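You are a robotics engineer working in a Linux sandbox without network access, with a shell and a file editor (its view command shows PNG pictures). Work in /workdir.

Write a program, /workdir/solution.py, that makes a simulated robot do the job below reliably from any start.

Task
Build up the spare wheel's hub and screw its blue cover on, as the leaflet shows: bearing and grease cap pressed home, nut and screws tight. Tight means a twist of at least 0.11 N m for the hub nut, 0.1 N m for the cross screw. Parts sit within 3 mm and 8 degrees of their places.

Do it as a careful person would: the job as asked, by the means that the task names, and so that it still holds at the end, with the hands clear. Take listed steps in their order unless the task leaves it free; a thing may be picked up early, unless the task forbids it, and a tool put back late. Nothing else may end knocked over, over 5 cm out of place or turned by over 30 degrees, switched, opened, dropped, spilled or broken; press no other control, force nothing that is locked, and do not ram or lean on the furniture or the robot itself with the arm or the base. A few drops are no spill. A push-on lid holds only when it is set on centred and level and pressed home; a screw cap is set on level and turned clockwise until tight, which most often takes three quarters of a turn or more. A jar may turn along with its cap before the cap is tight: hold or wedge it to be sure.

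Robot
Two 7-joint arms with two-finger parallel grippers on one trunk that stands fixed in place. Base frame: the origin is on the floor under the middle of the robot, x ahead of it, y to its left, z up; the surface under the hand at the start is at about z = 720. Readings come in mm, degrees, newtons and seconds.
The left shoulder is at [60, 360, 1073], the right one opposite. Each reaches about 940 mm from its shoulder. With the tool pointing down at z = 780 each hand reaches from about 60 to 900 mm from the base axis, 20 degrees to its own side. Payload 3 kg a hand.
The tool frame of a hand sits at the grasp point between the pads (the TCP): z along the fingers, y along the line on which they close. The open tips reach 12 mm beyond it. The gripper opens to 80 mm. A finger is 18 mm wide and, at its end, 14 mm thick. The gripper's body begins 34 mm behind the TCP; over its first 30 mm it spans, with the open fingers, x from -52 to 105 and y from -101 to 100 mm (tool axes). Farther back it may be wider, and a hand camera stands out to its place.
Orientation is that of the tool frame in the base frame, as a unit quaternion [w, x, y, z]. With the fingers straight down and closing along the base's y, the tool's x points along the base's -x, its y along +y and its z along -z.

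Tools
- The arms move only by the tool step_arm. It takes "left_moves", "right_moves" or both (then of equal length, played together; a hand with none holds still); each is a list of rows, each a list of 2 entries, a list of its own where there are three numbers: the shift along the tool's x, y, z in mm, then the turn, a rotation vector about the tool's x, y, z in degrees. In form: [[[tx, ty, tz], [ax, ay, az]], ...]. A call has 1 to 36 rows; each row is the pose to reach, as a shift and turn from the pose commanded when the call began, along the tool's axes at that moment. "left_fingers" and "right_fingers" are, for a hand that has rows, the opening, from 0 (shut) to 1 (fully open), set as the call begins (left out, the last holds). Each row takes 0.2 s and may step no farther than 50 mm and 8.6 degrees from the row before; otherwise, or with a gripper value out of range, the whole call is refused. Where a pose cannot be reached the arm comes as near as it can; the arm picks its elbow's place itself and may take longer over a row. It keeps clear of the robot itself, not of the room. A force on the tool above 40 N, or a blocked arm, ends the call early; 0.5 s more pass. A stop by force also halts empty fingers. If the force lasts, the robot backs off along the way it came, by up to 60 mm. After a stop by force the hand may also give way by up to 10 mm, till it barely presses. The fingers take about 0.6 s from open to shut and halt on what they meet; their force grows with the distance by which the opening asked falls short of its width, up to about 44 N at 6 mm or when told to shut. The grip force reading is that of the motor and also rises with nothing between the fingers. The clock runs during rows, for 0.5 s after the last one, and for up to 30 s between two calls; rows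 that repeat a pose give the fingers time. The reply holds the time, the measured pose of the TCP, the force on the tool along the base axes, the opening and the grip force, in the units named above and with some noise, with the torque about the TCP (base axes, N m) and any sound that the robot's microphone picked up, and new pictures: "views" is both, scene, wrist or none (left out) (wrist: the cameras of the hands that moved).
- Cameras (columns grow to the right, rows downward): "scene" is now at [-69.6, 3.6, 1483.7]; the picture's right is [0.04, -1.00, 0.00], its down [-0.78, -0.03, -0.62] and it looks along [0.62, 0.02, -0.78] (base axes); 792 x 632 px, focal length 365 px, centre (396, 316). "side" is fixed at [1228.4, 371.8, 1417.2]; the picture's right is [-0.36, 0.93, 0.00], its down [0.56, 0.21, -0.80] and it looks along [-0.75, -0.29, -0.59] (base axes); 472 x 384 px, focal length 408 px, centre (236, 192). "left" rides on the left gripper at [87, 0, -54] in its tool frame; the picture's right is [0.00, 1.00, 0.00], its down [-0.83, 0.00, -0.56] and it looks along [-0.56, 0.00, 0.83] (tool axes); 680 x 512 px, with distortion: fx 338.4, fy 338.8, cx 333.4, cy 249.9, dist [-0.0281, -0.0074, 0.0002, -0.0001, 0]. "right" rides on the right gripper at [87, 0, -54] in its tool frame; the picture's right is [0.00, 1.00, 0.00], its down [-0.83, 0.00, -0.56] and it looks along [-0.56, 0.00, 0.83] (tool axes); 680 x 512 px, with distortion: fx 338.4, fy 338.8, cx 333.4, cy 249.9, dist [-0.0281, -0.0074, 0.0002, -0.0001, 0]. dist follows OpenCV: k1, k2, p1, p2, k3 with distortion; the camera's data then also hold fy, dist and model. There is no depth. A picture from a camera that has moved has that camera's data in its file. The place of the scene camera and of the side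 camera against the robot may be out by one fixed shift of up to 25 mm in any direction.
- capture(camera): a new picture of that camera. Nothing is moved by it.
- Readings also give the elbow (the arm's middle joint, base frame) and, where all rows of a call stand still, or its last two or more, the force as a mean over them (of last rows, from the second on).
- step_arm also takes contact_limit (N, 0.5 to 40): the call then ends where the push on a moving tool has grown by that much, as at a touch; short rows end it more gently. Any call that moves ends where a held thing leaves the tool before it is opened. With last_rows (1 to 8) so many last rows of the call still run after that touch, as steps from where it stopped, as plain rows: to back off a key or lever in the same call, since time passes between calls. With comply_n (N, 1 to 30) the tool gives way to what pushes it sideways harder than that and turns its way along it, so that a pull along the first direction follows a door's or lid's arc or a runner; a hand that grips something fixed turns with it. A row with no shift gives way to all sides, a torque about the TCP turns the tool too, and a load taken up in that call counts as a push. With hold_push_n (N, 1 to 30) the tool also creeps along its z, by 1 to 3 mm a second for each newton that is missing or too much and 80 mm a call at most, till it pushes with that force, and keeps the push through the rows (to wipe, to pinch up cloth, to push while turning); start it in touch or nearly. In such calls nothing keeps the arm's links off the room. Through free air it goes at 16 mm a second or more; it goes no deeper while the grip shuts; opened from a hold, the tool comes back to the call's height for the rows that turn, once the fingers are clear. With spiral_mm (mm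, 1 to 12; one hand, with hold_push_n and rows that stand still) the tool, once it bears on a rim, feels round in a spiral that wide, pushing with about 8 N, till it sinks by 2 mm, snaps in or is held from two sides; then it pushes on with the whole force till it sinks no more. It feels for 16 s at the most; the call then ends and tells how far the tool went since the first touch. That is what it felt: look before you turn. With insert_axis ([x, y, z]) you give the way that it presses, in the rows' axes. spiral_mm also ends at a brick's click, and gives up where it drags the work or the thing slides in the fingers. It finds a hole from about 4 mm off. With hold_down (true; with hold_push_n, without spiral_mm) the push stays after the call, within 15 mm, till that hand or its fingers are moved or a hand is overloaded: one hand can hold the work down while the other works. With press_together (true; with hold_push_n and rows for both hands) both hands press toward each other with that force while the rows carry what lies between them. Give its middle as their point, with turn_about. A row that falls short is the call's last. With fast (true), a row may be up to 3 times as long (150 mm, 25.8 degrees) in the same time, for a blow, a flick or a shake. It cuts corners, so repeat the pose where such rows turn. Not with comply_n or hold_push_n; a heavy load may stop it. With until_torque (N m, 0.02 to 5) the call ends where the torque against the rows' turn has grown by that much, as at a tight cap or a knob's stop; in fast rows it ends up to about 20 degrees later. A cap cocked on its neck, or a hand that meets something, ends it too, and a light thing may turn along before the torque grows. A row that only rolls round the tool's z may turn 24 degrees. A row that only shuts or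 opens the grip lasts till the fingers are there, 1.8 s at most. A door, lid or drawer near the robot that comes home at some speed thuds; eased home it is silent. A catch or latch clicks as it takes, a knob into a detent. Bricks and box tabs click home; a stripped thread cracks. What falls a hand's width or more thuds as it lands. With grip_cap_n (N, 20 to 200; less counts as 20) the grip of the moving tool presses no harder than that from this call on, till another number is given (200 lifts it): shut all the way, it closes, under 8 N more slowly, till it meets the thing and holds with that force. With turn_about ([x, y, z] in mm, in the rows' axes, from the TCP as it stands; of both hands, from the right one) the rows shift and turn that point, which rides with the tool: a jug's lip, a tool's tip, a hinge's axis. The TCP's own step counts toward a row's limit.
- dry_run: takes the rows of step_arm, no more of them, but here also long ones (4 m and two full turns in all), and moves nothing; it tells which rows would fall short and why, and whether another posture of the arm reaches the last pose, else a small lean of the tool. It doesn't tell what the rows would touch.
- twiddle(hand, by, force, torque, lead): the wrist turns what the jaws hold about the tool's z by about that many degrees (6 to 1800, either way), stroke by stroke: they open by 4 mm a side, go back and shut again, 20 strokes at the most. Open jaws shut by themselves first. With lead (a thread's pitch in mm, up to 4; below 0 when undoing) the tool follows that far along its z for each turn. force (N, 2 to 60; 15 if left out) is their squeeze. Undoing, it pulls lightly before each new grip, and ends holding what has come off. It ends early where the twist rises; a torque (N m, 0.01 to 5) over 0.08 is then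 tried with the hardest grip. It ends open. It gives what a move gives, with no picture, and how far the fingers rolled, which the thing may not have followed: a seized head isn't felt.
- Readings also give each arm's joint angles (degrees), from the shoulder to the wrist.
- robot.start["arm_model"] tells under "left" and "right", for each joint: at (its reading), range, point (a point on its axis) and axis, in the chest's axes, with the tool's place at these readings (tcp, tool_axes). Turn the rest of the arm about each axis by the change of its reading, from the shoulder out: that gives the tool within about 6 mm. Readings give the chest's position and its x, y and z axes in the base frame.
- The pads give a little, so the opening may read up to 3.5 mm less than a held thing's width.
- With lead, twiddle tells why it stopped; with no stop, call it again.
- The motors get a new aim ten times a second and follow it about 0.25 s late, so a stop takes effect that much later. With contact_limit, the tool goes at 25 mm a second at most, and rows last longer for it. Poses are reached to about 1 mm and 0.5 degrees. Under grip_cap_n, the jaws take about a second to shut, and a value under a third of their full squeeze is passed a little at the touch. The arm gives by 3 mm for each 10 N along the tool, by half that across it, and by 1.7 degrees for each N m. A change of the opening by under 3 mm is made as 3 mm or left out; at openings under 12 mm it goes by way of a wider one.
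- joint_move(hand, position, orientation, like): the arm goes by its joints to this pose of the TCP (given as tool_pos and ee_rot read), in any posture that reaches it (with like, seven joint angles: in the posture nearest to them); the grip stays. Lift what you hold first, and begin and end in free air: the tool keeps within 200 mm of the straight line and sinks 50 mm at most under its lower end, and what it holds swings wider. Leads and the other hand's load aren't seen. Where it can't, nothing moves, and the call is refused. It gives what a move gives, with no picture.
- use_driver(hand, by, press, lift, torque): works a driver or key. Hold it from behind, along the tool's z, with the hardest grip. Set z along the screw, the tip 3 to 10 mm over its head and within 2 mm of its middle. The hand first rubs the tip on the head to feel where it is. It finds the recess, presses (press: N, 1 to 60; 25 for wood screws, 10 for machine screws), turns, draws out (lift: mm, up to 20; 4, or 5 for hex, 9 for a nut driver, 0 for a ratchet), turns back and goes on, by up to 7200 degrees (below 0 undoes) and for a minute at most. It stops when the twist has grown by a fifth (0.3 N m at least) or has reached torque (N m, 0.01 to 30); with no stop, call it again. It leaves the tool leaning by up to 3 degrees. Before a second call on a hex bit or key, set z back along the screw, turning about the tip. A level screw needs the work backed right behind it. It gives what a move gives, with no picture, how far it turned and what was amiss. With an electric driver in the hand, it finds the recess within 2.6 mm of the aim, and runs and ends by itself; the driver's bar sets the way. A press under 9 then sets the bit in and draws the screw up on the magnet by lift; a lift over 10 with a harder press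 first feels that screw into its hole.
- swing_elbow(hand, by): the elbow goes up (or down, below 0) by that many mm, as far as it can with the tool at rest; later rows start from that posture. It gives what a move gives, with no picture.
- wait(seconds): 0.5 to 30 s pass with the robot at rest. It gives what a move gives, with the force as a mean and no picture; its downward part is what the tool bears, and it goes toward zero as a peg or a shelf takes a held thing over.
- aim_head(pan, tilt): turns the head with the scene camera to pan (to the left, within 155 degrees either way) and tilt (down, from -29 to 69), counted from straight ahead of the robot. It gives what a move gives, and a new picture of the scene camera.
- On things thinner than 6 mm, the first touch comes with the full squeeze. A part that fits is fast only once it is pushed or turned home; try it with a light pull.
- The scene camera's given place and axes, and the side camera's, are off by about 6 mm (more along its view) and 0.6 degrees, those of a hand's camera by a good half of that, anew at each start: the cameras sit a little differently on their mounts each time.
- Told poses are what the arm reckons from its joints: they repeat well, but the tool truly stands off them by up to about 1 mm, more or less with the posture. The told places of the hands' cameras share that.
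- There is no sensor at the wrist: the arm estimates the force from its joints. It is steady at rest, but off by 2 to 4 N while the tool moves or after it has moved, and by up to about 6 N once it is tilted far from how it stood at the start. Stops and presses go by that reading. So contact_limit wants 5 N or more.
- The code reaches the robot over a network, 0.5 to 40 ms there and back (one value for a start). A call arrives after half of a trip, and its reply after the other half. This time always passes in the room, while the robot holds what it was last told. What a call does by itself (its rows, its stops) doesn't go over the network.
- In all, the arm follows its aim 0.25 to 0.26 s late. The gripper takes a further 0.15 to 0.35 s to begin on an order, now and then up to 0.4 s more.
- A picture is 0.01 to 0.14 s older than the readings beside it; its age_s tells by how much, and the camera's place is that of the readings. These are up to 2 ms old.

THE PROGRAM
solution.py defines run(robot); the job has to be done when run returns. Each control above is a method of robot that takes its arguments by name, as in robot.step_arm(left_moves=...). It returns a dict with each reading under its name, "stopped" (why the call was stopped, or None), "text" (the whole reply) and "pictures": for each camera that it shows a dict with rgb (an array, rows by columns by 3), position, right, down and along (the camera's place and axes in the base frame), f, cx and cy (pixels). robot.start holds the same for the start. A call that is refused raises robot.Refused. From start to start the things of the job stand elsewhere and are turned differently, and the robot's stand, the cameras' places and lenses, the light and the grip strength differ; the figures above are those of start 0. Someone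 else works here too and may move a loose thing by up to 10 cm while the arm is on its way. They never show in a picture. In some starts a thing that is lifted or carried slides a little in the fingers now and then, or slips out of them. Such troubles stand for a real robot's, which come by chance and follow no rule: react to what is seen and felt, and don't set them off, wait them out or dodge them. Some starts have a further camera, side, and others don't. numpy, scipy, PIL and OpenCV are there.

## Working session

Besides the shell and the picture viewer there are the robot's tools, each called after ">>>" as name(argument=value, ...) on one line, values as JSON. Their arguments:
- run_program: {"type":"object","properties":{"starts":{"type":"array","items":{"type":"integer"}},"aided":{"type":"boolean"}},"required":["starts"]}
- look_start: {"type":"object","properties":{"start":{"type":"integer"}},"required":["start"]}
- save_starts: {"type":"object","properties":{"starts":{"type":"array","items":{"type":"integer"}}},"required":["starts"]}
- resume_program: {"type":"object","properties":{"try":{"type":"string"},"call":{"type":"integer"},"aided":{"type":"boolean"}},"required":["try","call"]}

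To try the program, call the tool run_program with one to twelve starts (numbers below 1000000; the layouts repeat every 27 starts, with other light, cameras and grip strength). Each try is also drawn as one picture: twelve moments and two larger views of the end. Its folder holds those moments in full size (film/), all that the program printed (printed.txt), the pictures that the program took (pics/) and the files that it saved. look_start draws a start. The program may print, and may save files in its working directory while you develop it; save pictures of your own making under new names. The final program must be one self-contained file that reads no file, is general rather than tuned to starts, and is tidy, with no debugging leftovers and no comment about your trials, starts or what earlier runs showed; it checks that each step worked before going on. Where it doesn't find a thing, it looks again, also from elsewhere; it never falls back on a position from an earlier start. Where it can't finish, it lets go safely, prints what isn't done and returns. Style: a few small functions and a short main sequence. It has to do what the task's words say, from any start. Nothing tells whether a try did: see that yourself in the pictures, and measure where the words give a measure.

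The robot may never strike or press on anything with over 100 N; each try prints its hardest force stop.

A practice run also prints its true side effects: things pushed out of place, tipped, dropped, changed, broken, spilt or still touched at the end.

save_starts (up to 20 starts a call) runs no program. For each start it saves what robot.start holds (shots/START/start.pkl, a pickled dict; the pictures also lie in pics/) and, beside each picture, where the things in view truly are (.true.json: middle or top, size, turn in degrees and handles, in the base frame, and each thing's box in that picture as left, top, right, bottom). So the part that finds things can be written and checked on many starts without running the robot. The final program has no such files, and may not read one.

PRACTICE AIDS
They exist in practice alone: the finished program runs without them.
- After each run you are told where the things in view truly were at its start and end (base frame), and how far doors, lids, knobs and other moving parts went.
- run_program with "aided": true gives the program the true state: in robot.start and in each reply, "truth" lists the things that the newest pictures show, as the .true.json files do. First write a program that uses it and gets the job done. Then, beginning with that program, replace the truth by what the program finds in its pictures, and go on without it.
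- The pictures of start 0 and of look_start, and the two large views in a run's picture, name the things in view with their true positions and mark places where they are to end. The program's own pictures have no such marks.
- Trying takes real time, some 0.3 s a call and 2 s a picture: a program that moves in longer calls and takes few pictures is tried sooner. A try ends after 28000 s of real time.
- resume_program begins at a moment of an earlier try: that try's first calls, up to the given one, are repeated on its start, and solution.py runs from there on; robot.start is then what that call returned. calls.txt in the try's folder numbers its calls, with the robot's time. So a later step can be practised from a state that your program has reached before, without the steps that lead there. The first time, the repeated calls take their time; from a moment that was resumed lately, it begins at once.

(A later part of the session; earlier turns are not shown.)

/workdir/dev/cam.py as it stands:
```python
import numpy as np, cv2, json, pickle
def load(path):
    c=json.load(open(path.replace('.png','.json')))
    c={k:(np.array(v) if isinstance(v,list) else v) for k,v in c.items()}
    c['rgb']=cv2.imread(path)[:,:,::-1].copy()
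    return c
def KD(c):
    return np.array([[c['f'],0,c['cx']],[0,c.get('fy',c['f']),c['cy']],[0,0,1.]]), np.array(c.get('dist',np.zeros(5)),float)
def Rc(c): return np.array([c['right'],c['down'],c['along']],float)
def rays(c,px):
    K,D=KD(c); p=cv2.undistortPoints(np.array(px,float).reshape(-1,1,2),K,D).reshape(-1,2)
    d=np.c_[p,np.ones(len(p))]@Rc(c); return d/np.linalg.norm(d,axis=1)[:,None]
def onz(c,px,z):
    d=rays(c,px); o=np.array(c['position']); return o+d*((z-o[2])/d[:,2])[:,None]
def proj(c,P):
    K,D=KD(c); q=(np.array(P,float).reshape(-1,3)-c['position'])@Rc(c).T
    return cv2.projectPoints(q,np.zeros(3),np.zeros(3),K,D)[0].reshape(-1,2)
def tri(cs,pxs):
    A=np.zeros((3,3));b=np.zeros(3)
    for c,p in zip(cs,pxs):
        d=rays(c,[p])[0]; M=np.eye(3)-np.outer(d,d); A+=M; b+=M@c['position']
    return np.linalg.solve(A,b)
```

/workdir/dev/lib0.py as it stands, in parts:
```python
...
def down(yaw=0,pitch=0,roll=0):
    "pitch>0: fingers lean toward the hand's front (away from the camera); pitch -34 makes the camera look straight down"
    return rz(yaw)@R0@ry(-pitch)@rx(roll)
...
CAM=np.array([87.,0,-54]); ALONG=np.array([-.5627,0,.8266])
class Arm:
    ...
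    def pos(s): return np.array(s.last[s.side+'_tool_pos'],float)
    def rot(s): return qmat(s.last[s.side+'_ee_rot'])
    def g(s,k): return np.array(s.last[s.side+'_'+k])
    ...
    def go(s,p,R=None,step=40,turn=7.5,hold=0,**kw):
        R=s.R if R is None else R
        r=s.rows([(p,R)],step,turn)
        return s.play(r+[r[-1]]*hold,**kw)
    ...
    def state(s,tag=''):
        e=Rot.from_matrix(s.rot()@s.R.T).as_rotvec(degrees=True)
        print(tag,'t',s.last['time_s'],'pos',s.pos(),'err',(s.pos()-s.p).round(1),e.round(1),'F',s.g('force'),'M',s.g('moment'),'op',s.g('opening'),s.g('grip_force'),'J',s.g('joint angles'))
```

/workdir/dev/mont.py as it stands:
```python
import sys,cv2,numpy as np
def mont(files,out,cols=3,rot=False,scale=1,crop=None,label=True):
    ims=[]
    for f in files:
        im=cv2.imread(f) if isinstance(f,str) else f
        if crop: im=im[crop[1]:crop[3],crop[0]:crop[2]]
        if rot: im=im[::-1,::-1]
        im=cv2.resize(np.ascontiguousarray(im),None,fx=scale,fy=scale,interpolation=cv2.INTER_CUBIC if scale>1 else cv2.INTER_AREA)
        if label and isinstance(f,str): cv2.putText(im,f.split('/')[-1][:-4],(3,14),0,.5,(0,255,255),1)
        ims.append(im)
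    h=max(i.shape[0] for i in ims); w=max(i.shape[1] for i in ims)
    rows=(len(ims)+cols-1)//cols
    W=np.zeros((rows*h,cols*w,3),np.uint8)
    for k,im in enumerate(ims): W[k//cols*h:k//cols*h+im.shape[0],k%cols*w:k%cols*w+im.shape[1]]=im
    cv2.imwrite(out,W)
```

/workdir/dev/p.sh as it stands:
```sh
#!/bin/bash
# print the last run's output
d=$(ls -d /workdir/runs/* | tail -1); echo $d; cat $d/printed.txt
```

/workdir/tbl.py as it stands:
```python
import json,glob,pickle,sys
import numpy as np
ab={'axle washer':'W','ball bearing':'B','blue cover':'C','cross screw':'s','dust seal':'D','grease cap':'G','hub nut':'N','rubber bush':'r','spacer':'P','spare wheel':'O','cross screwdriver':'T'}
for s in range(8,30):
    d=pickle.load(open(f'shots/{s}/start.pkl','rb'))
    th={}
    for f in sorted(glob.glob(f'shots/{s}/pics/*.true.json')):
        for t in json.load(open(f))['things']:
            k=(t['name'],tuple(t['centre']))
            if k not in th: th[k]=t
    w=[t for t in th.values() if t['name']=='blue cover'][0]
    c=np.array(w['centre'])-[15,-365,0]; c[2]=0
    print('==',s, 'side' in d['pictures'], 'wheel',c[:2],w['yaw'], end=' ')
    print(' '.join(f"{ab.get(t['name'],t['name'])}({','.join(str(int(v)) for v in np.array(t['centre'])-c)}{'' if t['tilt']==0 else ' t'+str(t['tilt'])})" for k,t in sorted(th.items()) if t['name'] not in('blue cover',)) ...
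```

>>> run_program(starts=[0])

```text
start 0: the program ran to its end; ended at 313 s after 139 calls; force stops 0; side effects: none; picture: runs/005_start0/film.png
truly, at the start (base frame, mm): spacer middle [676.0, 323.0, 730.0], turned -28.0 degrees; dust seal middle [672.0, 513.0, 732.0], turned 8.0 degrees; axle washer middle [562.0, 345.0, 743.0], turned -90.0 degrees; rubber bush middle [559.0, 419.0, 737.0], turned -46.0 degrees; rubber bush middle [521.0, 426.0, 737.0], turned -29.0 degrees; rubber bush middle [487.0, 386.0, 737.0], turned -90.0 degrees; rubber bush middle [623.0, 382.0, 737.0], turned 146.0 degrees; blue cover middle [452.0, -300.0, 772.0], turned -90.0 degrees; ball bearing middle [721.0, 325.0, 725.0], turned 6.0 degrees; hub nut middle [603.0, 328.0, 737.0], turned 59.0 degrees; grease cap middle [562.0, 509.0, 751.0], turned -149.0 degrees; cross screw middle [510.0, 536.0, 724.0], turned 71.0 degrees; cross screw middle [662.0, 472.0, 734.0], turned 106.0 degrees; cross screw middle [404.0, 402.0, 736.0], turned -45.0 degrees; cross screw middle [432.0, 339.0, 743.0], turned -90.0 degrees; spare wheel middle [437.0, 65.0, 779.0], turned -90.0 degrees
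truly, at the end (base frame, mm): spacer middle [676.0, 323.0, 730.0], turned -28.0 degrees; dust seal middle [672.0, 513.0, 732.0], turned 8.0 degrees; axle washer middle [562.0, 345.0, 743.0], turned -90.0 degrees; rubber bush middle [559.0, 419.0, 737.0], turned -47.0 degrees; rubber bush middle [521.0, 426.0, 737.0], turned -29.0 degrees; rubber bush middle [487.0, 386.0, 737.0], turned -90.0 degrees; rubber bush middle [623.0, 382.0, 737.0], turned 146.0 degrees; blue cover middle [452.0, -300.0, 772.0], turned -90.0 degrees; ball bearing middle [721.0, 325.0, 725.0], turned 6.0 degrees; hub nut middle [603.0, 328.0, 737.0], turned 59.0 degrees; grease cap middle [562.0, 509.0, 751.0], turned -149.0 degrees; cross screw middle [510.0, 536.0, 724.0], turned 71.0 degrees; cross screw middle [662.0, 472.0, 734.0], turned 106.0 degrees; cross screw middle [404.0, 402.0, 736.0], turned -45.0 degrees; cross screw middle [432.0, 339.0, 743.0], turned -90.0 degrees; cross screwdriver middle [337.0, 390.0, 747.0], turned 90.0 degrees
 pose now l
P table pitch 20 first [780.2 420.3 735. ] [ 1.1 -1.  -0.1] second [780.2 420.7 734.7] [-0.2 -1.3 -0.1] [0.08 0.06 0.12] [ 25.8  62.9 -33.2  89.5  68.3  26.1 -46.9]
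STOP stopped in row 16 (left hand): the force on the tool changed by as much as was asked; the commanded pose now l
STOP stopped in row 17 (left hand): the force on the tool changed by as much as was asked; the commanded pose now l
P table pitch 25 first [779.7 419.7 735.2] [ 0.3 -0.2  1.7] second [779.4 419.7 735.2] [1.4 1.2 1.5] [-0.04  0.18  0.12] [ 23.6  61.4 -28.6  90.6  75.1  19.6 -55.1]
STOP stopped in row 15 (left hand): the force on the tool changed by as much as was asked; the commanded pose now l
STOP stopped in row 17 (left hand): the force on the tool changed by as much as was asked; the commanded pose now l
P table pitch 30 first [780.  419.6 735.4] [-1.9  2.4  1.1] second [779.7 420.4 735.4] [-2.2  1.6  0.9] [-0.11  0.01  0.14] [ 19.6  60.1 -22.2  90.1  83.6  12.2 -66.8]
STOP stopped in row 14 (left hand): the force on the tool changed by as much as was asked; the commanded pose now l
STOP stopped in row 12 (left hand): the force on the tool changed by as much as was asked; the commanded pose now l
P table pitch 35 first [780.7 419.3 743.2] [-1.   1.9  1. ] second [780.  419.1 744. ] [ 0.5  0.7 -0.7] [-0.06  0.1   0.  ] [ 15.5  58.1 -16.5  89.   97.    7.8 -83.8]
STOP stopped in row 16 (left hand): the force on the tool changed by as much as was asked; the commanded pose now l
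STOP stopped in row 12 (left hand): the force on the tool changed by as much as was asked; the commanded pose now l
P table pitch -10 first [780.3 420.1 733.8] [-0.3 -1.4  1.5] second [780.1 420.9 733.7] [ 0.8 -0.3  0.6] [-0.1   0.2  -0.01] [ 17.7  72.8 -37.8  62.1  39.8  67.3 -20.1]
STOP stopped in row 16 (left hand): the force on the tool changed by as much as was asked; the commanded pose now l
STOP stopped in row 17 (left hand): the force on the tool changed by as much as was asked; the commanded pose now l
P table pitch -20 first [780.1 419.8 735. ] [ 0.7 -0.8  3.3] second [779.7 419.6 734.9] [-0.3 -0.6  2.3] [-0.01  0.14  0.1 ] [  0.3  84.8 -16.5  27.3  15.2  88.9  -7.4]
P table pitch -30 first [778.5 420.7 764.5] [ 1.7 -1.9  3.2] second [771.7 421.1 802.6] [ 0.5 -0.8  2.1] [ 0.06 -0.04  0.19] [-3.4 68.6 -2.2 45.9  0.2 86.9 -4.7]
P table pitch -40 first [768.7 420.  812.7] [-0.7  1.   0.5] second [735.1 419.8 894.6] [-1.5  0.4 -0.8] [-0.15  0.28  0.13] [-3.1 52.4 -2.2 61.7 -0.3 90.8 -4.8]
```

```bash
cd /workdir; dev/p.sh | grep -v "^STOP" | cut -c1-200;  dev/p.sh | grep "^STOP" | head -3
```

```text
/workdir/runs/005_start0
P wall -x tilt 0 first [549.8 498.1 899.8] [-0.7 -2.  -1.3] second [550.  498.2 899.8] [-1.5 -2.1  0.6] [-0.01  0.11  0.01] [-31.6   9.4  15.7 135.5  -4.5  35.5  77.3]
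P wall -x tilt 10 first [549.7 506.2 900. ] [ 0.4 -2.2  0.1] second [550.1 506.8 899.7] [ 0.8 -1.1  2.6] [-0.02  0.08  0.05] [-26.9   9.2  11.5 136.  -21.4  34.3  91.9]
P wall -x tilt 15 first [550.1 510.9 900.2] [-2.4 -1.5 -2.3] second [550.3 511.5 899.9] [-2.4 -2.8 -0.2] [ 0.15 -0.12 -0.01] [-24.2   9.2   9.1 136.2 -29.7  34.1  99.3]
P wall -x tilt 20 first [549.5 516.6 900.6] [ 0.5 -2.3 -0.5] second [549.5 516.4 900.7] [-0.9 -2.7  0.3] [-0.08  0.03  0.09] [-21.8   9.4   7.1 135.8 -36.9  35.7 105.7]
P wall -x tilt 25 first [550.3 521.4 900.4] [-1.2 -3.5 -1.7] second [550.5 522.1 900.1] [ 0.9 -2.6 -1.3] [0.14 0.11 0.08] [-19.3   9.9   5.  135.4 -45.1  36.9 112.8]
P wall -x tilt 30 first [549.9 526.9 900.7] [ 0.5 -2.6  1.4] second [549.6 527.6 900.5] [ 0.5 -3.7  1.8] [-0.04  0.07  0.28] [ 12.   11.2 -25.9 135.7 -45.4  35.6 114.9]
P wall -x tilt 35 first [549.9 532.6 899.5] [ 1.5 -2.8  0.2] second [549.9 533.6 899.5] [ 0.4 -2.4 -0.2] [-0.13 -0.06  0.08] [ 41.2  18.3 -54.5 136.5 -40.2  31.8 113.4]
P wall -x tilt 40 first [549.9 535.1 900.7] [ 1.6 -2.4  1.5] second [549.8 535.1 901. ] [-0.2  0.   1.6] [-0.3  -0.07  0.19] [ 61.3  35.4 -71.9 139.  -15.4  24.6  98.5]
P wall -x tilt 45 first [550.5 534.8 899.2] [ 1.4 -2.2  0.3] second [550.5 534.9 899.4] [ 1.3 -0.4  1.2] [-0.17  0.18  0.24] [ 64.9  43.6 -73.2 138.8  -9.4  24.6  96.6]
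P wall -x tilt 55 first [549.4 534.6 899.7] [-0.2 -3.6  0.6] second [549.4 534.5 899.8] [-1.  -3.1  0.4] [-0.29  0.05  0.11] [ 69.9  56.4 -74.2 138.8  -4.1  25.   97.8]
time_s: 116.3
left_tool_pos: [549.4, 534.6, 899.7]
left_ee_rot: [-0.326, 0.63, -0.627, -0.323]
left_force: [1.3, -3.2, 1.8]
left_moment: [-0.34, 0.05, 0.27]
left_opening: 19.5
left_grip_force: 0.1
left_joint angles: [69.9, 55.9, -74.3, 139.0, -4.0, 24.5, 98.0]
left_elbow: [229.0, 130.1, 1231.0]
right_tool_pos: [449.9, -299.9, 1050.0]
right_ee_rot: [0.0, 0.001, 1.0, 0.0]
right_force: [0.2, 1.2, -1.0]
right_moment: [-0.21, -0.13, 0.06]
right_opening: 79.9
right_grip_force: 0.0
right_joint angles: [17.5, -25.8, -8.3, 148.0, -4.2, 57.6, 12.3]
right_elbow: [2.0, -390.8, 1393.1]
left joints allow a turn about the tool's z of: [340.0, -60.0]
chest position: [-0.1, -0.1, 1073.0]
chest axes: [[1.0, 0.0, 0.0], [0.0, 1.0, 0.0], [0.0, 0.0, 1.0]]
head pan, tilt: [2.2, 51.7]
stopped in row 24 (left hand): the force on the tool changed by as much as was asked; the commanded pose now lies on the row's line, as far along as the tool got
P wall +x tilt 0 first [550.6 440.6 900.1] [-0.4 -0.7 -0.5] second [550.  441.1 899.7] [-0.3 -1.3  1.6] [0.19 0.16 0.08] [  51.5   15.   -59.5  137.4   21.6   36.6 -114.7]
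P wall +x tilt 20 first [550.  470.8 899.9] [ 2.1  1.  -1.1] second [550.1 471.3 900.2] [ 0.7 -1.2 -0.9] [0.22 0.27 0.06] [ 63.2  24.3 -69.8 139.    5.1  30.6 -98.9]
P wall +x tilt 40 first [550.1 507.2 900.4] [-1.4 -1.5 -1.1] second [550.2 508.4 900. ] [-1.  -3.1 -0.4] [-0.06  0.17  0.19] [ 68.2  41.1 -73.9 139.4  -2.1  26.5 -88.7]
P wall +x tilt 50 first [550.2 525.9 900.2] [-0.5  0.4  0.6] second [550.2 525.8 899.9] [-0.1 -0.6 -0.2] [0.02 0.09 0.29] [ 69.1  50.2 -74.2 139.1  -5.3  25.1 -83.5]
P wall +x tilt 60 first [549.6 534.7 900.1] [-2.  -1.3  1.6] second [549.6 534.5 899.9] [ 0.1 -0.2  0.4] [-0.2   0.11  0.23] [ 70.9  59.5 -74.1 138.5  -8.2  25.6 -77. ]
P wall +x tilt 70 first [550.1 535.1 900.6] [-3.7 -2.1 -0.1] second [549.9 535.3 900.6] [-3.3 -1.5  0.3] [-0.17 -0.11  0.26] [ 73.4  68.8 -73.4 137.2 -10.2  28.3 -71. ]
P table pitch 0 first [779.7 419.6 732.5] [ 1.8 -0.3 -2.1] second [779.5 419.5 732.7] [1.2 0.2 0.3] [0.   0.11 0.01] [ 25.3  69.9 -42.1  75.5  51.3  53.9 -28.3]
P table pitch 10 first [780.2 420.1 733.8] [-1.7  0.8  2. ] second [779.9 419.2 733.7] [-2.  -0.6  0.5] [0.02 0.07 0.04] [ 27.2  66.2 -39.1  84.1  58.1  40.  -35.4]
P table pitch 20 first [780.2 420.3 735. ] [ 1.1 -1.  -0.1] second [780.2 420.7 734.7] [-0.2 -1.3 -0.1] [0.08 0.06 0.12] [ 25.8  62.9 -33.2  89.5  68.3  26.1 -46.9]
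P table pitch 25 first [779.7 419.7 735.2] [ 0.3 -0.2  1.7] second [779.4 419.7 735.2] [1.4 1.2 1.5] [-0.04  0.18  0.12] [ 23.6  61.4 -28.6  90.6  75.1  19.6 -55.1]
P table pitch 30 first [780.  419.6 735.4] [-1.9  2.4  1.1] second [779.7 420.4 735.4] [-2.2  1.6  0.9] [-0.11  0.01  0.14] [ 19.6  60.1 -22.2  90.1  83.6  12.2 -66.8]
P table pitch 35 first [780.7 419.3 743.2] [-1.   1.9  1. ] second [780.  419.1 744. ] [ 0.5  0.7 -0.7] [-0.06  0.1   0.  ] [ 15.5  58.1 -16.5  89.   97.    7.8 -83.8]
P table pitch -10 first [780.3 420.1 733.8] [-0.3 -1.4  1.5] second [780.1 420.9 733.7] [ 0.8 -0.3  0.6] [-0.1   0.2  -0.01] [ 17.7  72.8 -37.8  62.1  39.8  67.3 -20.1]
P table pitch -20 first [780.1 419.8 735. ] [ 0.7 -0.8  3.3] second [779.7 419.6 734.9] [-0.3 -0.6  2.3] [-0.01  0.14  0.1 ] [  0.3  84.8 -16.5  27.3  15.2  88.9  -7.4]
P table pitch -30 first [778.5 420.7 764.5] [ 1.7 -1.9  3.2] second [771.7 421.1 802.6] [ 0.5 -0.8  2.1] [ 0.06 -0.04  0.19] [-3.4 68.6 -2.2 45.9  0.2 86.9 -4.7]
P table pitch -40 first [768.7 420.  812.7] [-0.7  1.   0.5] second [735.1 419.8 894.6] [-1.5  0.4 -0.8] [-0.15  0.28  0.13] [-3.1 52.4 -2.2 61.7 -0.3 90.8 -4.8]
STOP stopped in row 12 (left hand): the force on the tool changed by as much as was asked; the commanded pose now l
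STOP stopped in row 11 (left hand): the force on the tool changed by as much as was asked; the commanded pose now l
STOP stopped in row 14 (left hand): the force on the tool changed by as much as was asked; the commanded pose now l
```

```bash
cd /workdir
cat > dev/e4.py <<'E'
def run(robot):
    L=Arm(robot,'left'); R=Arm(robot,'right')
    cv=np.array([t for t in robot.start['truth'] if t['name']=='blue cover'][0]['centre']) if isinstance(robot.start['truth'],list) else np.array([t for t in robot.start['truth']['things'] if t['name']=='blue cover'][0]['centre'])
    w=cv+[-15,365,0]; w[2]=0
    log=[]
    def snap(A,tag):
        r=robot.capture(camera=A.side)
        log.append(dict(tag=tag,pic=r['pictures'][A.side],pos=r[A.side+'_tool_pos'],rot=r[A.side+'_ee_rot'],op=r[A.side+'_opening'],J=r[A.side+'_joint angles'],truth=r.get('truth')))
    def view(A,tag,t,d,Q,**kw):
        A.go(w+np.array(t)-Q@(CAM+ALONG*d),Q,step=48,turn=8.4,**kw); snap(A,tag); A.state(tag)
    R.go([420,-360,1080],down(),step=48)
    r=robot.capture(camera='scene'); log.append(dict(tag='scene',pic=r['pictures']['scene']))
    view(L,'wheel',[0,0,790],270,down(0,-25),fingers=0)
    view(L,'wheel',[0,0,790],200,down(-70,-15))
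    view(L,'wheel',[0,0,790],200,down(-140,0))
    view(L,'wheel',[0,0,790],190,down(-50,5))
    view(L,'wheel',[0,0,790],190,down(30,-10))
    view(L,'wheel',[0,0,790],160,down(0,0),fingers=80)
    L.go(w+[0,250,950],down(0),step=48,fingers=0)
    for x in (-20,100,220):
        view(L,'parts',[x,370,732],220,down(0,-22,-8))
    L.go(w+[150,300,950],down(45),step=48,turn=8.4)
    for x in (230,100,-20):
        view(L,'parts',[x,390,732],200,down(80,-10))
    pickle.dump(dict(w=w,log=log),open('data.pkl','wb'))
E
cat dev/lib0.py dev/e4.py > solution.py
```

```text
(no output)
```

>>> run_program(starts=[0,1,4,6,7,22], aided=true)

```text
start 0: the program crashed; ended at 5 s after 4 calls; force stops 0; side effects: none; picture: runs/006_start0/film.png
truly, at the start (base frame, mm): spacer middle [676.0, 323.0, 730.0], turned -28.0 degrees; dust seal middle [672.0, 513.0, 732.0], turned 8.0 degrees; axle washer middle [562.0, 345.0, 743.0], turned -90.0 degrees; rubber bush middle [559.0, 419.0, 737.0], turned -46.0 degrees; rubber bush middle [521.0, 426.0, 737.0], turned -29.0 degrees; rubber bush middle [487.0, 386.0, 737.0], turned -90.0 degrees; rubber bush middle [623.0, 382.0, 737.0], turned 146.0 degrees; blue cover middle [452.0, -300.0, 772.0], turned -90.0 degrees; ball bearing middle [721.0, 325.0, 725.0], turned 6.0 degrees; hub nut middle [603.0, 328.0, 737.0], turned 59.0 degrees; grease cap middle [562.0, 509.0, 751.0], turned -149.0 degrees; cross screw middle [510.0, 536.0, 724.0], turned 71.0 degrees; cross screw middle [662.0, 472.0, 734.0], turned 106.0 degrees; cross screw middle [404.0, 402.0, 736.0], turned -45.0 degrees; cross screw middle [432.0, 339.0, 743.0], turned -90.0 degrees; spare wheel middle [437.0, 65.0, 779.0], turned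 -90.0 degrees
truly, at the end (base frame, mm): spacer middle [676.0, 323.0, 730.0], turned -28.0 degrees; dust seal middle [672.0, 513.0, 732.0], turned 8.0 degrees; axle washer middle [562.0, 345.0, 743.0], turned -90.0 degrees; rubber bush middle [559.0, 419.0, 737.0], turned -46.0 degrees; rubber bush middle [521.0, 426.0, 737.0], turned -29.0 degrees; rubber bush middle [487.0, 386.0, 737.0], turned -90.0 degrees; rubber bush middle [623.0, 382.0, 737.0], turned 146.0 degrees; blue cover middle [452.0, -300.0, 772.0], turned -90.0 degrees; ball bearing middle [721.0, 325.0, 725.0], turned 6.0 degrees; hub nut middle [603.0, 328.0, 737.0], turned 59.0 degrees; grease cap middle [562.0, 509.0, 751.0], turned -149.0 degrees; cross screw middle [662.0, 472.0, 734.0], turned 106.0 degrees; cross screw middle [404.0, 402.0, 736.0], turned -45.0 degrees; cross screw middle [432.0, 339.0, 743.0], turned -90.0 degrees; spare wheel middle [437.0, 65.0, 779.0], turned -90.0 degrees; wheel board middle [432.0, 45.0, 738.0], turned -90.0 degrees
Traceback (most recent call last):
  File "solution.py", line 66, in run
    view(L,'wheel',[0,0,790],270,down(0,-25),fingers=0)
    ~~~~^^^^^^^^^^^^^^^^^^^^^^^^^^^^^^^^^^^^^^^^^^^^^^^
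  File "solution.py", line 63, in view
    A.go(w+np.array(t)-Q@(CAM+ALONG*d),Q,step=48,turn=8.4,**kw); snap(A,tag); A.state(tag)
                                                                 ~~~~^^^^^^^
  File "solution.py", line 61, in snap
    log.append(dict(tag=tag,pic=r['pictures'][A.side],pos=r[A.side+'_tool_pos'],rot=r[A.side+'_ee_rot'],op=r[A.side+'_opening'],J=r[A.side+'_joint angles'],truth=r.get('truth')))
                                                          ~^^^^^^^^^^^^^^^^^^^^
KeyError: 'left_tool_pos'

start 1: the program crashed; ended at 6 s after 4 calls; force stops 0; side effects: none; picture: runs/006_start1/film.png
truly, at the start (base frame, mm): spacer middle [622.0, 405.0, 737.0], turned -90.0 degrees; dust seal middle [646.0, 473.0, 735.0], turned -31.0 degrees; axle washer middle [562.0, 345.0, 743.0], turned -90.0 degrees; rubber bush middle [491.0, 503.0, 737.0], turned 35.0 degrees; rubber bush middle [379.0, 534.0, 725.0], turned -73.0 degrees; rubber bush middle [522.0, 307.0, 737.0], turned -91.0 degrees; rubber bush middle [719.0, 329.0, 725.0], turned 108.0 degrees; blue cover middle [452.0, -300.0, 772.0], turned -90.0 degrees; ball bearing middle [623.0, 317.0, 737.0], turned 79.0 degrees; hub nut middle [562.0, 405.0, 737.0], turned -90.0 degrees; grease cap middle [397.0, 433.0, 751.0], turned 9.0 degrees; cross screw middle [523.0, 473.0, 736.0], turned -157.0 degrees; cross screw middle [568.0, 537.0, 731.0], turned 61.0 degrees; cross screw middle [432.0, 386.0, 743.0], turned -90.0 degrees; cross screw middle [432.0, 339.0, 743.0], turned -90.0 degrees; spare wheel middle [437.0, 65.0, 779.0], turned -90.0 degrees
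truly, at the end (base frame, mm): spacer middle [622.0, 405.0, 737.0], turned -90.0 degrees; dust seal middle [646.0, 473.0, 735.0], turned -31.0 degrees; axle washer middle [562.0, 345.0, 743.0], turned -90.0 degrees; rubber bush middle [491.0, 503.0, 737.0], turned 35.0 degrees; rubber bush middle [379.0, 534.0, 725.0], turned -73.0 degrees; rubber bush middle [522.0, 307.0, 737.0], turned -91.0 degrees; rubber bush middle [719.0, 329.0, 725.0], turned 108.0 degrees; blue cover middle [452.0, -300.0, 772.0], turned -90.0 degrees; ball bearing middle [623.0, 317.0, 737.0], turned 79.0 degrees; hub nut middle [562.0, 405.0, 737.0], turned -90.0 degrees; grease cap middle [397.0, 433.0, 751.0], turned 9.0 degrees; cross screw middle [523.0, 473.0, 736.0], turned -157.0 degrees; cross screw middle [568.0, 537.0, 731.0], turned 61.0 degrees; cross screw middle [432.0, 386.0, 743.0], turned -90.0 degrees; cross screw middle [432.0, 339.0, 743.0], turned -90.0 degrees; spare wheel middle [437.0, 65.0, 779.0], turned -90.0 degrees
Traceback (most recent call last):
  File "solution.py", line 66, in run
    view(L,'wheel',[0,0,790],270,down(0,-25),fingers=0)
    ~~~~^^^^^^^^^^^^^^^^^^^^^^^^^^^^^^^^^^^^^^^^^^^^^^^
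  File "solution.py", line 63, in view
    A.go(w+np.array(t)-Q@(CAM+ALONG*d),Q,step=48,turn=8.4,**kw); snap(A,tag); A.state(tag)
                                                                 ~~~~^^^^^^^
  File "solution.py", line 61, in snap
    log.append(dict(tag=tag,pic=r['pictures'][A.side],pos=r[A.side+'_tool_pos'],rot=r[A.side+'_ee_rot'],op=r[A.side+'_opening'],J=r[A.side+'_joint angles'],truth=r.get('truth')))
                                                          ~^^^^^^^^^^^^^^^^^^^^
KeyError: 'left_tool_pos'

start 4: the program crashed; ended at 5 s after 4 calls; force stops 0; side effects: none; picture: runs/006_start4/film.png
truly, at the start (base frame, mm): spacer middle [792.0, 399.0, 725.0], turned -159.0 degrees; dust seal middle [773.0, 460.0, 732.0], turned 166.0 degrees; axle washer middle [662.0, 345.0, 743.0], turned -90.0 degrees; rubber bush middle [674.0, 533.0, 725.0], turned -135.0 degrees; rubber bush middle [511.0, 451.0, 737.0], turned -127.0 degrees; rubber bush middle [587.0, 386.0, 737.0], turned -90.0 degrees; rubber bush middle [664.0, 403.0, 737.0], turned -69.0 degrees; blue cover middle [552.0, -300.0, 772.0], turned -90.0 degrees; ball bearing middle [722.0, 345.0, 737.0], turned -90.0 degrees; hub nut middle [816.0, 394.0, 725.0], turned 120.0 degrees; grease cap middle [665.0, 464.0, 751.0], turned 53.0 degrees; cross screw middle [525.0, 529.0, 730.0], turned 71.0 degrees; cross screw middle [539.0, 531.0, 724.0], turned 95.0 degrees; cross screw middle [483.0, 403.0, 736.0], turned -177.0 degrees; cross screw middle [532.0, 339.0, 743.0], turned -90.0 degrees; spare wheel middle [537.0, 65.0, 779.0], turned -90.0 degrees
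truly, at the end (base frame, mm): spacer middle [792.0, 399.0, 725.0], turned -159.0 degrees; dust seal middle [773.0, 460.0, 732.0], turned 166.0 degrees; axle washer middle [662.0, 345.0, 743.0], turned -90.0 degrees; rubber bush middle [674.0, 533.0, 725.0], turned -135.0 degrees; rubber bush middle [511.0, 451.0, 737.0], turned -127.0 degrees; rubber bush middle [587.0, 386.0, 737.0], turned -90.0 degrees; rubber bush middle [664.0, 403.0, 737.0], turned -69.0 degrees; blue cover middle [552.0, -300.0, 772.0], turned -90.0 degrees; ball bearing middle [722.0, 345.0, 737.0], turned -90.0 degrees; hub nut middle [816.0, 394.0, 725.0], turned 120.0 degrees; grease cap middle [665.0, 464.0, 751.0], turned 53.0 degrees; cross screw middle [483.0, 403.0, 736.0], turned -177.0 degrees; cross screw middle [532.0, 339.0, 743.0], turned -90.0 degrees; spare wheel middle [537.0, 65.0, 779.0], turned -90.0 degrees; wheel board middle [532.0, 45.0, 738.0], turned -90.0 degrees; leaflet middle [881.0, 95.0, 853.0], turned -89.0 degrees
Traceback (most recent call last):
  File "solution.py", line 66, in run
    view(L,'wheel',[0,0,790],270,down(0,-25),fingers=0)
    ~~~~^^^^^^^^^^^^^^^^^^^^^^^^^^^^^^^^^^^^^^^^^^^^^^^
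  File "solution.py", line 63, in view
    A.go(w+np.array(t)-Q@(CAM+ALONG*d),Q,step=48,turn=8.4,**kw); snap(A,tag); A.state(tag)
                                                                 ~~~~^^^^^^^
  File "solution.py", line 61, in snap
    log.append(dict(tag=tag,pic=r['pictures'][A.side],pos=r[A.side+'_tool_pos'],rot=r[A.side+'_ee_rot'],op=r[A.side+'_opening'],J=r[A.side+'_joint angles'],truth=r.get('truth')))
                                                          ~^^^^^^^^^^^^^^^^^^^^
KeyError: 'left_tool_pos'

start 6: the program crashed; ended at 6 s after 4 calls; force stops 0; side effects: none; picture: runs/006_start6/film.png
truly, at the start (base frame, mm): spacer middle [622.0, 313.0, 737.0], turned 132.0 degrees; dust seal middle [439.0, 510.0, 735.0], turned 147.0 degrees; axle washer middle [562.0, 345.0, 743.0], turned -90.0 degrees; rubber bush middle [492.0, 541.0, 728.0], turned -140.0 degrees; rubber bush middle [628.0, 538.0, 728.0], turned 179.0 degrees; rubber bush middle [701.0, 334.0, 728.0], turned -58.0 degrees; rubber bush middle [714.0, 364.0, 725.0], turned 174.0 degrees; blue cover middle [452.0, -300.0, 772.0], turned -90.0 degrees; ball bearing middle [559.0, 408.0, 737.0], turned 178.0 degrees; hub nut middle [720.0, 404.0, 725.0], turned -37.0 degrees; grease cap middle [554.0, 475.0, 751.0], turned -90.0 degrees; cross screw middle [470.0, 447.0, 736.0], turned 103.0 degrees; cross screw middle [375.0, 456.0, 736.0], turned -2.0 degrees; cross screw middle [432.0, 386.0, 743.0], turned -90.0 degrees; cross screw middle [432.0, 339.0, 743.0], turned -90.0 degrees; spare wheel middle [437.0, 65.0, 779.0], turned -90.0 degrees
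truly, at the end (base frame, mm): spacer middle [622.0, 313.0, 737.0], turned 132.0 degrees; dust seal middle [439.0, 510.0, 735.0], turned 147.0 degrees; axle washer middle [562.0, 345.0, 743.0], turned -90.0 degrees; rubber bush middle [492.0, 541.0, 728.0], turned -140.0 degrees; rubber bush middle [628.0, 538.0, 728.0], turned 179.0 degrees; rubber bush middle [701.0, 334.0, 728.0], turned -58.0 degrees; rubber bush middle [714.0, 364.0, 725.0], turned 174.0 degrees; blue cover middle [452.0, -300.0, 772.0], turned -90.0 degrees; ball bearing middle [559.0, 408.0, 737.0], turned 178.0 degrees; hub nut middle [720.0, 404.0, 725.0], turned -37.0 degrees; grease cap middle [554.0, 475.0, 751.0], turned -90.0 degrees; cross screw middle [470.0, 447.0, 736.0], turned 103.0 degrees; cross screw middle [375.0, 456.0, 736.0], turned -2.0 degrees; cross screw middle [432.0, 386.0, 743.0], turned -90.0 degrees; cross screw middle [432.0, 339.0, 743.0], turned -90.0 degrees; spare wheel middle [437.0, 65.0, 779.0], turned -90.0 degrees
Traceback (most recent call last):
  File "solution.py", line 66, in run
    view(L,'wheel',[0,0,790],270,down(0,-25),fingers=0)
    ~~~~^^^^^^^^^^^^^^^^^^^^^^^^^^^^^^^^^^^^^^^^^^^^^^^
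  File "solution.py", line 63, in view
    A.go(w+np.array(t)-Q@(CAM+ALONG*d),Q,step=48,turn=8.4,**kw); snap(A,tag); A.state(tag)
                                                                 ~~~~^^^^^^^
  File "solution.py", line 61, in snap
    log.append(dict(tag=tag,pic=r['pictures'][A.side],pos=r[A.side+'_tool_pos'],rot=r[A.side+'_ee_rot'],op=r[A.side+'_opening'],J=r[A.side+'_joint angles'],truth=r.get('truth')))
                                                          ~^^^^^^^^^^^^^^^^^^^^
KeyError: 'left_tool_pos'

start 7: the program crashed; ended at 5 s after 4 calls; force stops 0; side effects: none; picture: runs/006_start7/film.png
truly, at the start (base frame, mm): spacer middle [601.0, 540.0, 737.0], turned -175.0 degrees; dust seal middle [652.0, 560.0, 735.0], turned -30.0 degrees; axle washer middle [562.0, 495.0, 743.0], turned -90.0 degrees; rubber bush middle [491.0, 645.0, 737.0], turned 145.0 degrees; rubber bush middle [460.0, 591.0, 737.0], turned -167.0 degrees; rubber bush middle [487.0, 536.0, 737.0], turned -90.0 degrees; rubber bush middle [605.0, 492.0, 737.0], turned -37.0 degrees; blue cover middle [452.0, -150.0, 772.0], turned -90.0 degrees; ball bearing middle [666.0, 471.0, 737.0], turned 89.0 degrees; hub nut middle [562.0, 555.0, 737.0], turned -90.0 degrees; grease cap middle [589.0, 654.0, 751.0], turned 146.0 degrees; cross screw middle [394.0, 619.0, 736.0], turned 20.0 degrees; cross screw middle [394.0, 589.0, 736.0], turned -82.0 degrees; cross screw middle [432.0, 536.0, 743.0], turned -90.0 degrees; cross screw middle [432.0, 489.0, 743.0], turned -90.0 degrees; spare wheel middle [437.0, 215.0, 779.0], turned -90.0 degrees
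truly, at the end (base frame, mm): spacer middle [601.0, 540.0, 737.0], turned -175.0 degrees; dust seal middle [652.0, 560.0, 735.0], turned -30.0 degrees; axle washer middle [562.0, 495.0, 743.0], turned -90.0 degrees; rubber bush middle [491.0, 645.0, 737.0], turned 145.0 degrees; rubber bush middle [460.0, 591.0, 737.0], turned -167.0 degrees; rubber bush middle [487.0, 536.0, 737.0], turned -90.0 degrees; rubber bush middle [605.0, 492.0, 737.0], turned -37.0 degrees; blue cover middle [452.0, -150.0, 772.0], turned -90.0 degrees; ball bearing middle [666.0, 471.0, 737.0], turned 89.0 degrees; hub nut middle [562.0, 555.0, 737.0], turned -90.0 degrees; grease cap middle [589.0, 654.0, 751.0], turned 146.0 degrees; cross screw middle [432.0, 536.0, 743.0], turned -90.0 degrees; cross screw middle [432.0, 489.0, 743.0], turned -90.0 degrees; spare wheel middle [437.0, 215.0, 779.0], turned -90.0 degrees; wheel board middle [432.0, 195.0, 738.0], turned -90.0 degrees; old engine middle [586.0, -606.0, 852.0], turned -90.0 degrees
Traceback (most recent call last):
  File "solution.py", line 66, in run
    view(L,'wheel',[0,0,790],270,down(0,-25),fingers=0)
    ~~~~^^^^^^^^^^^^^^^^^^^^^^^^^^^^^^^^^^^^^^^^^^^^^^^
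  File "solution.py", line 63, in view
    A.go(w+np.array(t)-Q@(CAM+ALONG*d),Q,step=48,turn=8.4,**kw); snap(A,tag); A.state(tag)
                                                                 ~~~~^^^^^^^
  File "solution.py", line 61, in snap
    log.append(dict(tag=tag,pic=r['pictures'][A.side],pos=r[A.side+'_tool_pos'],rot=r[A.side+'_ee_rot'],op=r[A.side+'_opening'],J=r[A.side+'_joint angles'],truth=r.get('truth')))
                                                          ~^^^^^^^^^^^^^^^^^^^^
KeyError: 'left_tool_pos'

start 22: the program crashed; ended at 5 s after 4 calls; force stops 0; side effects: none; picture: runs/006_start22/film.png
truly, at the start (base frame, mm): spacer middle [772.0, 405.0, 737.0], turned -90.0 degrees; dust seal middle [807.0, 452.0, 735.0], turned -179.0 degrees; axle washer middle [712.0, 345.0, 743.0], turned -90.0 degrees; rubber bush middle [671.0, 417.0, 737.0], turned -180.0 degrees; rubber bush middle [748.0, 523.0, 737.0], turned 136.0 degrees; rubber bush middle [736.0, 310.0, 737.0], turned -96.0 degrees; rubber bush middle [773.0, 345.0, 737.0], turned -110.0 degrees; blue cover middle [602.0, -300.0, 772.0], turned -90.0 degrees; ball bearing middle [825.0, 357.0, 733.0], turned 125.0 degrees; hub nut middle [712.0, 405.0, 737.0], turned -90.0 degrees; grease cap middle [693.0, 516.0, 751.0], turned 83.0 degrees; cross screw middle [595.0, 523.0, 735.0], turned 88.0 degrees; cross screw middle [609.0, 426.0, 736.0], turned 159.0 degrees; cross screw middle [582.0, 386.0, 743.0], turned -90.0 degrees; cross screw middle [582.0, 339.0, 743.0], turned -90.0 degrees; cross screwdriver middle [487.0, 390.0, 747.0], turned 90.0 degrees
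truly, at the end (base frame, mm): spacer middle [772.0, 405.0, 737.0], turned -90.0 degrees; dust seal middle [807.0, 452.0, 735.0], turned -179.0 degrees; axle washer middle [712.0, 345.0, 743.0], turned -90.0 degrees; rubber bush middle [671.0, 417.0, 737.0], turned -180.0 degrees; rubber bush middle [748.0, 523.0, 737.0], turned 136.0 degrees; rubber bush middle [736.0, 310.0, 737.0], turned -96.0 degrees; rubber bush middle [773.0, 345.0, 737.0], turned -110.0 degrees; blue cover middle [602.0, -300.0, 772.0], turned -90.0 degrees; ball bearing middle [825.0, 357.0, 733.0], turned 125.0 degrees; hub nut middle [712.0, 405.0, 737.0], turned -90.0 degrees; grease cap middle [693.0, 516.0, 751.0], turned 83.0 degrees; cross screw middle [595.0, 523.0, 735.0], turned 88.0 degrees; cross screw middle [609.0, 426.0, 736.0], turned 159.0 degrees; cross screw middle [582.0, 386.0, 743.0], turned -90.0 degrees; cross screw middle [582.0, 339.0, 743.0], turned -90.0 degrees; spare wheel middle [587.0, 65.0, 779.0], turned -90.0 degrees
Traceback (most recent call last):
  File "solution.py", line 66, in run
    view(L,'wheel',[0,0,790],270,down(0,-25),fingers=0)
    ~~~~^^^^^^^^^^^^^^^^^^^^^^^^^^^^^^^^^^^^^^^^^^^^^^^
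  File "solution.py", line 63, in view
    A.go(w+np.array(t)-Q@(CAM+ALONG*d),Q,step=48,turn=8.4,**kw); snap(A,tag); A.state(tag)
                                                                 ~~~~^^^^^^^
  File "solution.py", line 61, in snap
    log.append(dict(tag=tag,pic=r['pictures'][A.side],pos=r[A.side+'_tool_pos'],rot=r[A.side+'_ee_rot'],op=r[A.side+'_opening'],J=r[A.side+'_joint angles'],truth=r.get('truth')))
                                                          ~^^^^^^^^^^^^^^^^^^^^
KeyError: 'left_tool_pos'
```

```bash
cd /workdir; ls runs runs/006*; cut -c1-200 runs/006*/printed.txt; grep -h STOP runs/00[6-9]*/printed.txt runs/01*/printed.txt
```

```text
runs:
003_start0
004_start0
005_start0
006_start0
006_start1
006_start22
006_start4
006_start6
006_start7

runs/006_start0:
calls.txt
film
film.png
pics
printed.txt
solution.py

runs/006_start1:
calls.txt
film
film.png
pics
printed.txt
solution.py

runs/006_start22:
calls.txt
film
film.png
pics
printed.txt
solution.py

runs/006_start4:
calls.txt
film
film.png
pics
printed.txt
solution.py

runs/006_start6:
calls.txt
film
film.png
pics
printed.txt
solution.py

runs/006_start7:
calls.txt
film
film.png
pics
printed.txt
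solution.py
Traceback (most recent call last):
  File "solution.py", line 66, in run
    view(L,'wheel',[0,0,790],270,down(0,-25),fingers=0)
    ~~~~^^^^^^^^^^^^^^^^^^^^^^^^^^^^^^^^^^^^^^^^^^^^^^^
  File "solution.py", line 63, in view
    A.go(w+np.array(t)-Q@(CAM+ALONG*d),Q,step=48,turn=8.4,**kw); snap(A,tag); A.state(tag)
                                                                 ~~~~^^^^^^^
  File "solution.py", line 61, in snap
    log.append(dict(tag=tag,pic=r['pictures'][A.side],pos=r[A.side+'_tool_pos'],rot=r[A.side+'_ee_rot'],op=r[A.side+'_opening'],J=r[A.side+'_joint angles'],truth=r.get('truth')))
                                                          ~^^^^^^^^^^^^^^^^^^^^
KeyError: 'left_tool_pos'
Traceback (most recent call last):
  File "solution.py", line 66, in run
    view(L,'wheel',[0,0,790],270,down(0,-25),fingers=0)
    ~~~~^^^^^^^^^^^^^^^^^^^^^^^^^^^^^^^^^^^^^^^^^^^^^^^
  File "solution.py", line 63, in view
    A.go(w+np.array(t)-Q@(CAM+ALONG*d),Q,step=48,turn=8.4,**kw); snap(A,tag); A.state(tag)
                                                                 ~~~~^^^^^^^
  File "solution.py", line 61, in snap
    log.append(dict(tag=tag,pic=r['pictures'][A.side],pos=r[A.side+'_tool_pos'],rot=r[A.side+'_ee_rot'],op=r[A.side+'_opening'],J=r[A.side+'_joint angles'],truth=r.get('truth')))
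                                                          ~^^^^^^^^^^^^^^^^^^^^
KeyError: 'left_tool_pos'
Traceback (most recent call last):
  File "solution.py", line 66, in run
    view(L,'wheel',[0,0,790],270,down(0,-25),fingers=0)
    ~~~~^^^^^^^^^^^^^^^^^^^^^^^^^^^^^^^^^^^^^^^^^^^^^^^
  File "solution.py", line 63, in view
    A.go(w+np.array(t)-Q@(CAM+ALONG*d),Q,step=48,turn=8.4,**kw); snap(A,tag); A.state(tag)
                                                                 ~~~~^^^^^^^
  File "solution.py", line 61, in snap
    log.append(dict(tag=tag,pic=r['pictures'][A.side],pos=r[A.side+'_tool_pos'],rot=r[A.side+'_ee_rot'],op=r[A.side+'_opening'],J=r[A.side+'_joint angles'],truth=r.get('truth')))
                                                          ~^^^^^^^^^^^^^^^^^^^^
KeyError: 'left_tool_pos'
Traceback (most recent call last):
  File "solution.py", line 66, in run
    view(L,'wheel',[0,0,790],270,down(0,-25),fingers=0)
    ~~~~^^^^^^^^^^^^^^^^^^^^^^^^^^^^^^^^^^^^^^^^^^^^^^^
  File "solution.py", line 63, in view
    A.go(w+np.array(t)-Q@(CAM+ALONG*d),Q,step=48,turn=8.4,**kw); snap(A,tag); A.state(tag)
                                                                 ~~~~^^^^^^^
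  File "solution.py", line 61, in snap
    log.append(dict(tag=tag,pic=r['pictures'][A.side],pos=r[A.side+'_tool_pos'],rot=r[A.side+'_ee_rot'],op=r[A.side+'_opening'],J=r[A.side+'_joint angles'],truth=r.get('truth')))
                                                          ~^^^^^^^^^^^^^^^^^^^^
KeyError: 'left_tool_pos'
Traceback (most recent call last):
  File "solution.py", line 66, in run
    view(L,'wheel',[0,0,790],270,down(0,-25),fingers=0)
    ~~~~^^^^^^^^^^^^^^^^^^^^^^^^^^^^^^^^^^^^^^^^^^^^^^^
  File "solution.py", line 63, in view
    A.go(w+np.array(t)-Q@(CAM+ALONG*d),Q,step=48,turn=8.4,**kw); snap(A,tag); A.state(tag)
                                                                 ~~~~^^^^^^^
  File "solution.py", line 61, in snap
    log.append(dict(tag=tag,pic=r['pictures'][A.side],pos=r[A.side+'_tool_pos'],rot=r[A.side+'_ee_rot'],op=r[A.side+'_opening'],J=r[A.side+'_joint angles'],truth=r.get('truth')))
                                                          ~^^^^^^^^^^^^^^^^^^^^
KeyError: 'left_tool_pos'
Traceback (most recent call last):
  File "solution.py", line 66, in run
    view(L,'wheel',[0,0,790],270,down(0,-25),fingers=0)
    ~~~~^^^^^^^^^^^^^^^^^^^^^^^^^^^^^^^^^^^^^^^^^^^^^^^
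  File "solution.py", line 63, in view
    A.go(w+np.array(t)-Q@(CAM+ALONG*d),Q,step=48,turn=8.4,**kw); snap(A,tag); A.state(tag)
                                                                 ~~~~^^^^^^^
  File "solution.py", line 61, in snap
    log.append(dict(tag=tag,pic=r['pictures'][A.side],pos=r[A.side+'_tool_pos'],rot=r[A.side+'_ee_rot'],op=r[A.side+'_opening'],J=r[A.side+'_joint angles'],truth=r.get('truth')))
                                                          ~^^^^^^^^^^^^^^^^^^^^
KeyError: 'left_tool_pos'grep: runs/01*/printed.txt: No such file or directory
```

```bash
cd /workdir; rm -rf runs/006*; python3 - <<'E'
s=open('dev/e4.py').read()
s=s.replace("pos=r[A.side+'_tool_pos'],rot=r[A.side+'_ee_rot'],op=r[A.side+'_opening'],J=r[A.side+'_joint angles']","pos=A.pos(),rot=A.rot(),op=A.g('opening'),J=A.g('joint angles')").replace("; A.state(tag)","; print(tag,A.g('joint angles'),(A.pos()-A.p).round(1))")
open('dev/e4.py','w').write(s)
E
cat dev/lib0.py dev/e4.py > solution.py
```

```text
(no output)
```

>>> run_program(starts=[0], aided=true)

```text
start 0: the program ran to its end; ended at 29 s after 28 calls; force stops 0; side effects: none; picture: runs/007_start0/film.png
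truly, at the start (base frame, mm): spacer middle [676.0, 323.0, 730.0], turned -28.0 degrees; dust seal middle [672.0, 513.0, 732.0], turned 8.0 degrees; axle washer middle [562.0, 345.0, 743.0], turned -90.0 degrees; rubber bush middle [559.0, 419.0, 737.0], turned -46.0 degrees; rubber bush middle [521.0, 426.0, 737.0], turned -29.0 degrees; rubber bush middle [487.0, 386.0, 737.0], turned -90.0 degrees; rubber bush middle [623.0, 382.0, 737.0], turned 146.0 degrees; blue cover middle [452.0, -300.0, 772.0], turned -90.0 degrees; ball bearing middle [721.0, 325.0, 725.0], turned 6.0 degrees; hub nut middle [603.0, 328.0, 737.0], turned 59.0 degrees; grease cap middle [562.0, 509.0, 751.0], turned -149.0 degrees; cross screw middle [510.0, 536.0, 724.0], turned 71.0 degrees; cross screw middle [662.0, 472.0, 734.0], turned 106.0 degrees; cross screw middle [404.0, 402.0, 736.0], turned -45.0 degrees; cross screw middle [432.0, 339.0, 743.0], turned -90.0 degrees; spare wheel middle [437.0, 65.0, 779.0], turned -90.0 degrees
truly, at the end (base frame, mm): spacer middle [676.0, 323.0, 730.0], turned -28.0 degrees; dust seal middle [672.0, 513.0, 732.0], turned 8.0 degrees; axle washer middle [562.0, 345.0, 743.0], turned -90.0 degrees; rubber bush middle [559.0, 419.0, 737.0], turned -46.0 degrees; rubber bush middle [521.0, 426.0, 737.0], turned -29.0 degrees; rubber bush middle [487.0, 386.0, 737.0], turned -90.0 degrees; rubber bush middle [623.0, 382.0, 737.0], turned 146.0 degrees; blue cover middle [452.0, -300.0, 772.0], turned -90.0 degrees; ball bearing middle [721.0, 325.0, 725.0], turned 6.0 degrees; hub nut middle [603.0, 328.0, 737.0], turned 59.0 degrees; grease cap middle [562.0, 509.0, 751.0], turned -149.0 degrees; cross screw middle [510.0, 536.0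, 724.0], turned 71.0 degrees; cross screw middle [662.0, 472.0, 734.0], turned 106.0 degrees; cross screw middle [404.0, 402.0, 736.0], turned -45.0 degrees; cross screw middle [432.0, 339.0, 743.0], turned -90.0 degrees; cross screwdriver middle [337.0, 390.0, 747.0], turned 90.0 degrees
wheel [  4.2  10.1  29.2 120.8   9.1  71.6  29.3] [-1.  -0.1 -0.3]
wheel [  7.3  12.2  33.4 130.1 -17.2  54.3 -17.3] [-0.2 -0.7  0.2]
wheel [ -5.4   7.2  39.8 140.2  -8.3  34.3 -99.1] [ 0.1 -0.   0.1]
wheel [  1.4   1.4  35.6 150.3   0.4  23.4 -13.2] [ 0.1 -0.3  0.1]
wheel [  1.3   8.4  34.7 138.7   6.7  38.5  60.6] [-0.  -0.3 -0.1]
wheel [  4.   11.   32.9 141.7 -12.   29.7  46.8] [ 0.  -0.2 -0.2]
parts [-18.6   4.8  13.4 145.9 -14.2  51.7   4.7] [ 0.6 -0.7  0.2]
parts [-16.   20.9  12.6 121.7 -15.9  60.7   5.9] [-0.   0.2  0.9]
parts [-13.5  39.1  13.1  91.4 -17.6  73.6   5.6] [0.2 0.4 0.3]
parts [-17.1  30.8   7.3 110.3   8.5  43.   63.1] [ 0.5 -0.1  0.8]
parts [-20.3  14.6   8.1 137.4  13.5  32.5  55.8] [ 1.4 -0.5  0.1]
parts [-22.6   0.1   7.9 158.8  21.   26.4  46. ] [ 0.3 -1.1  0. ]
```

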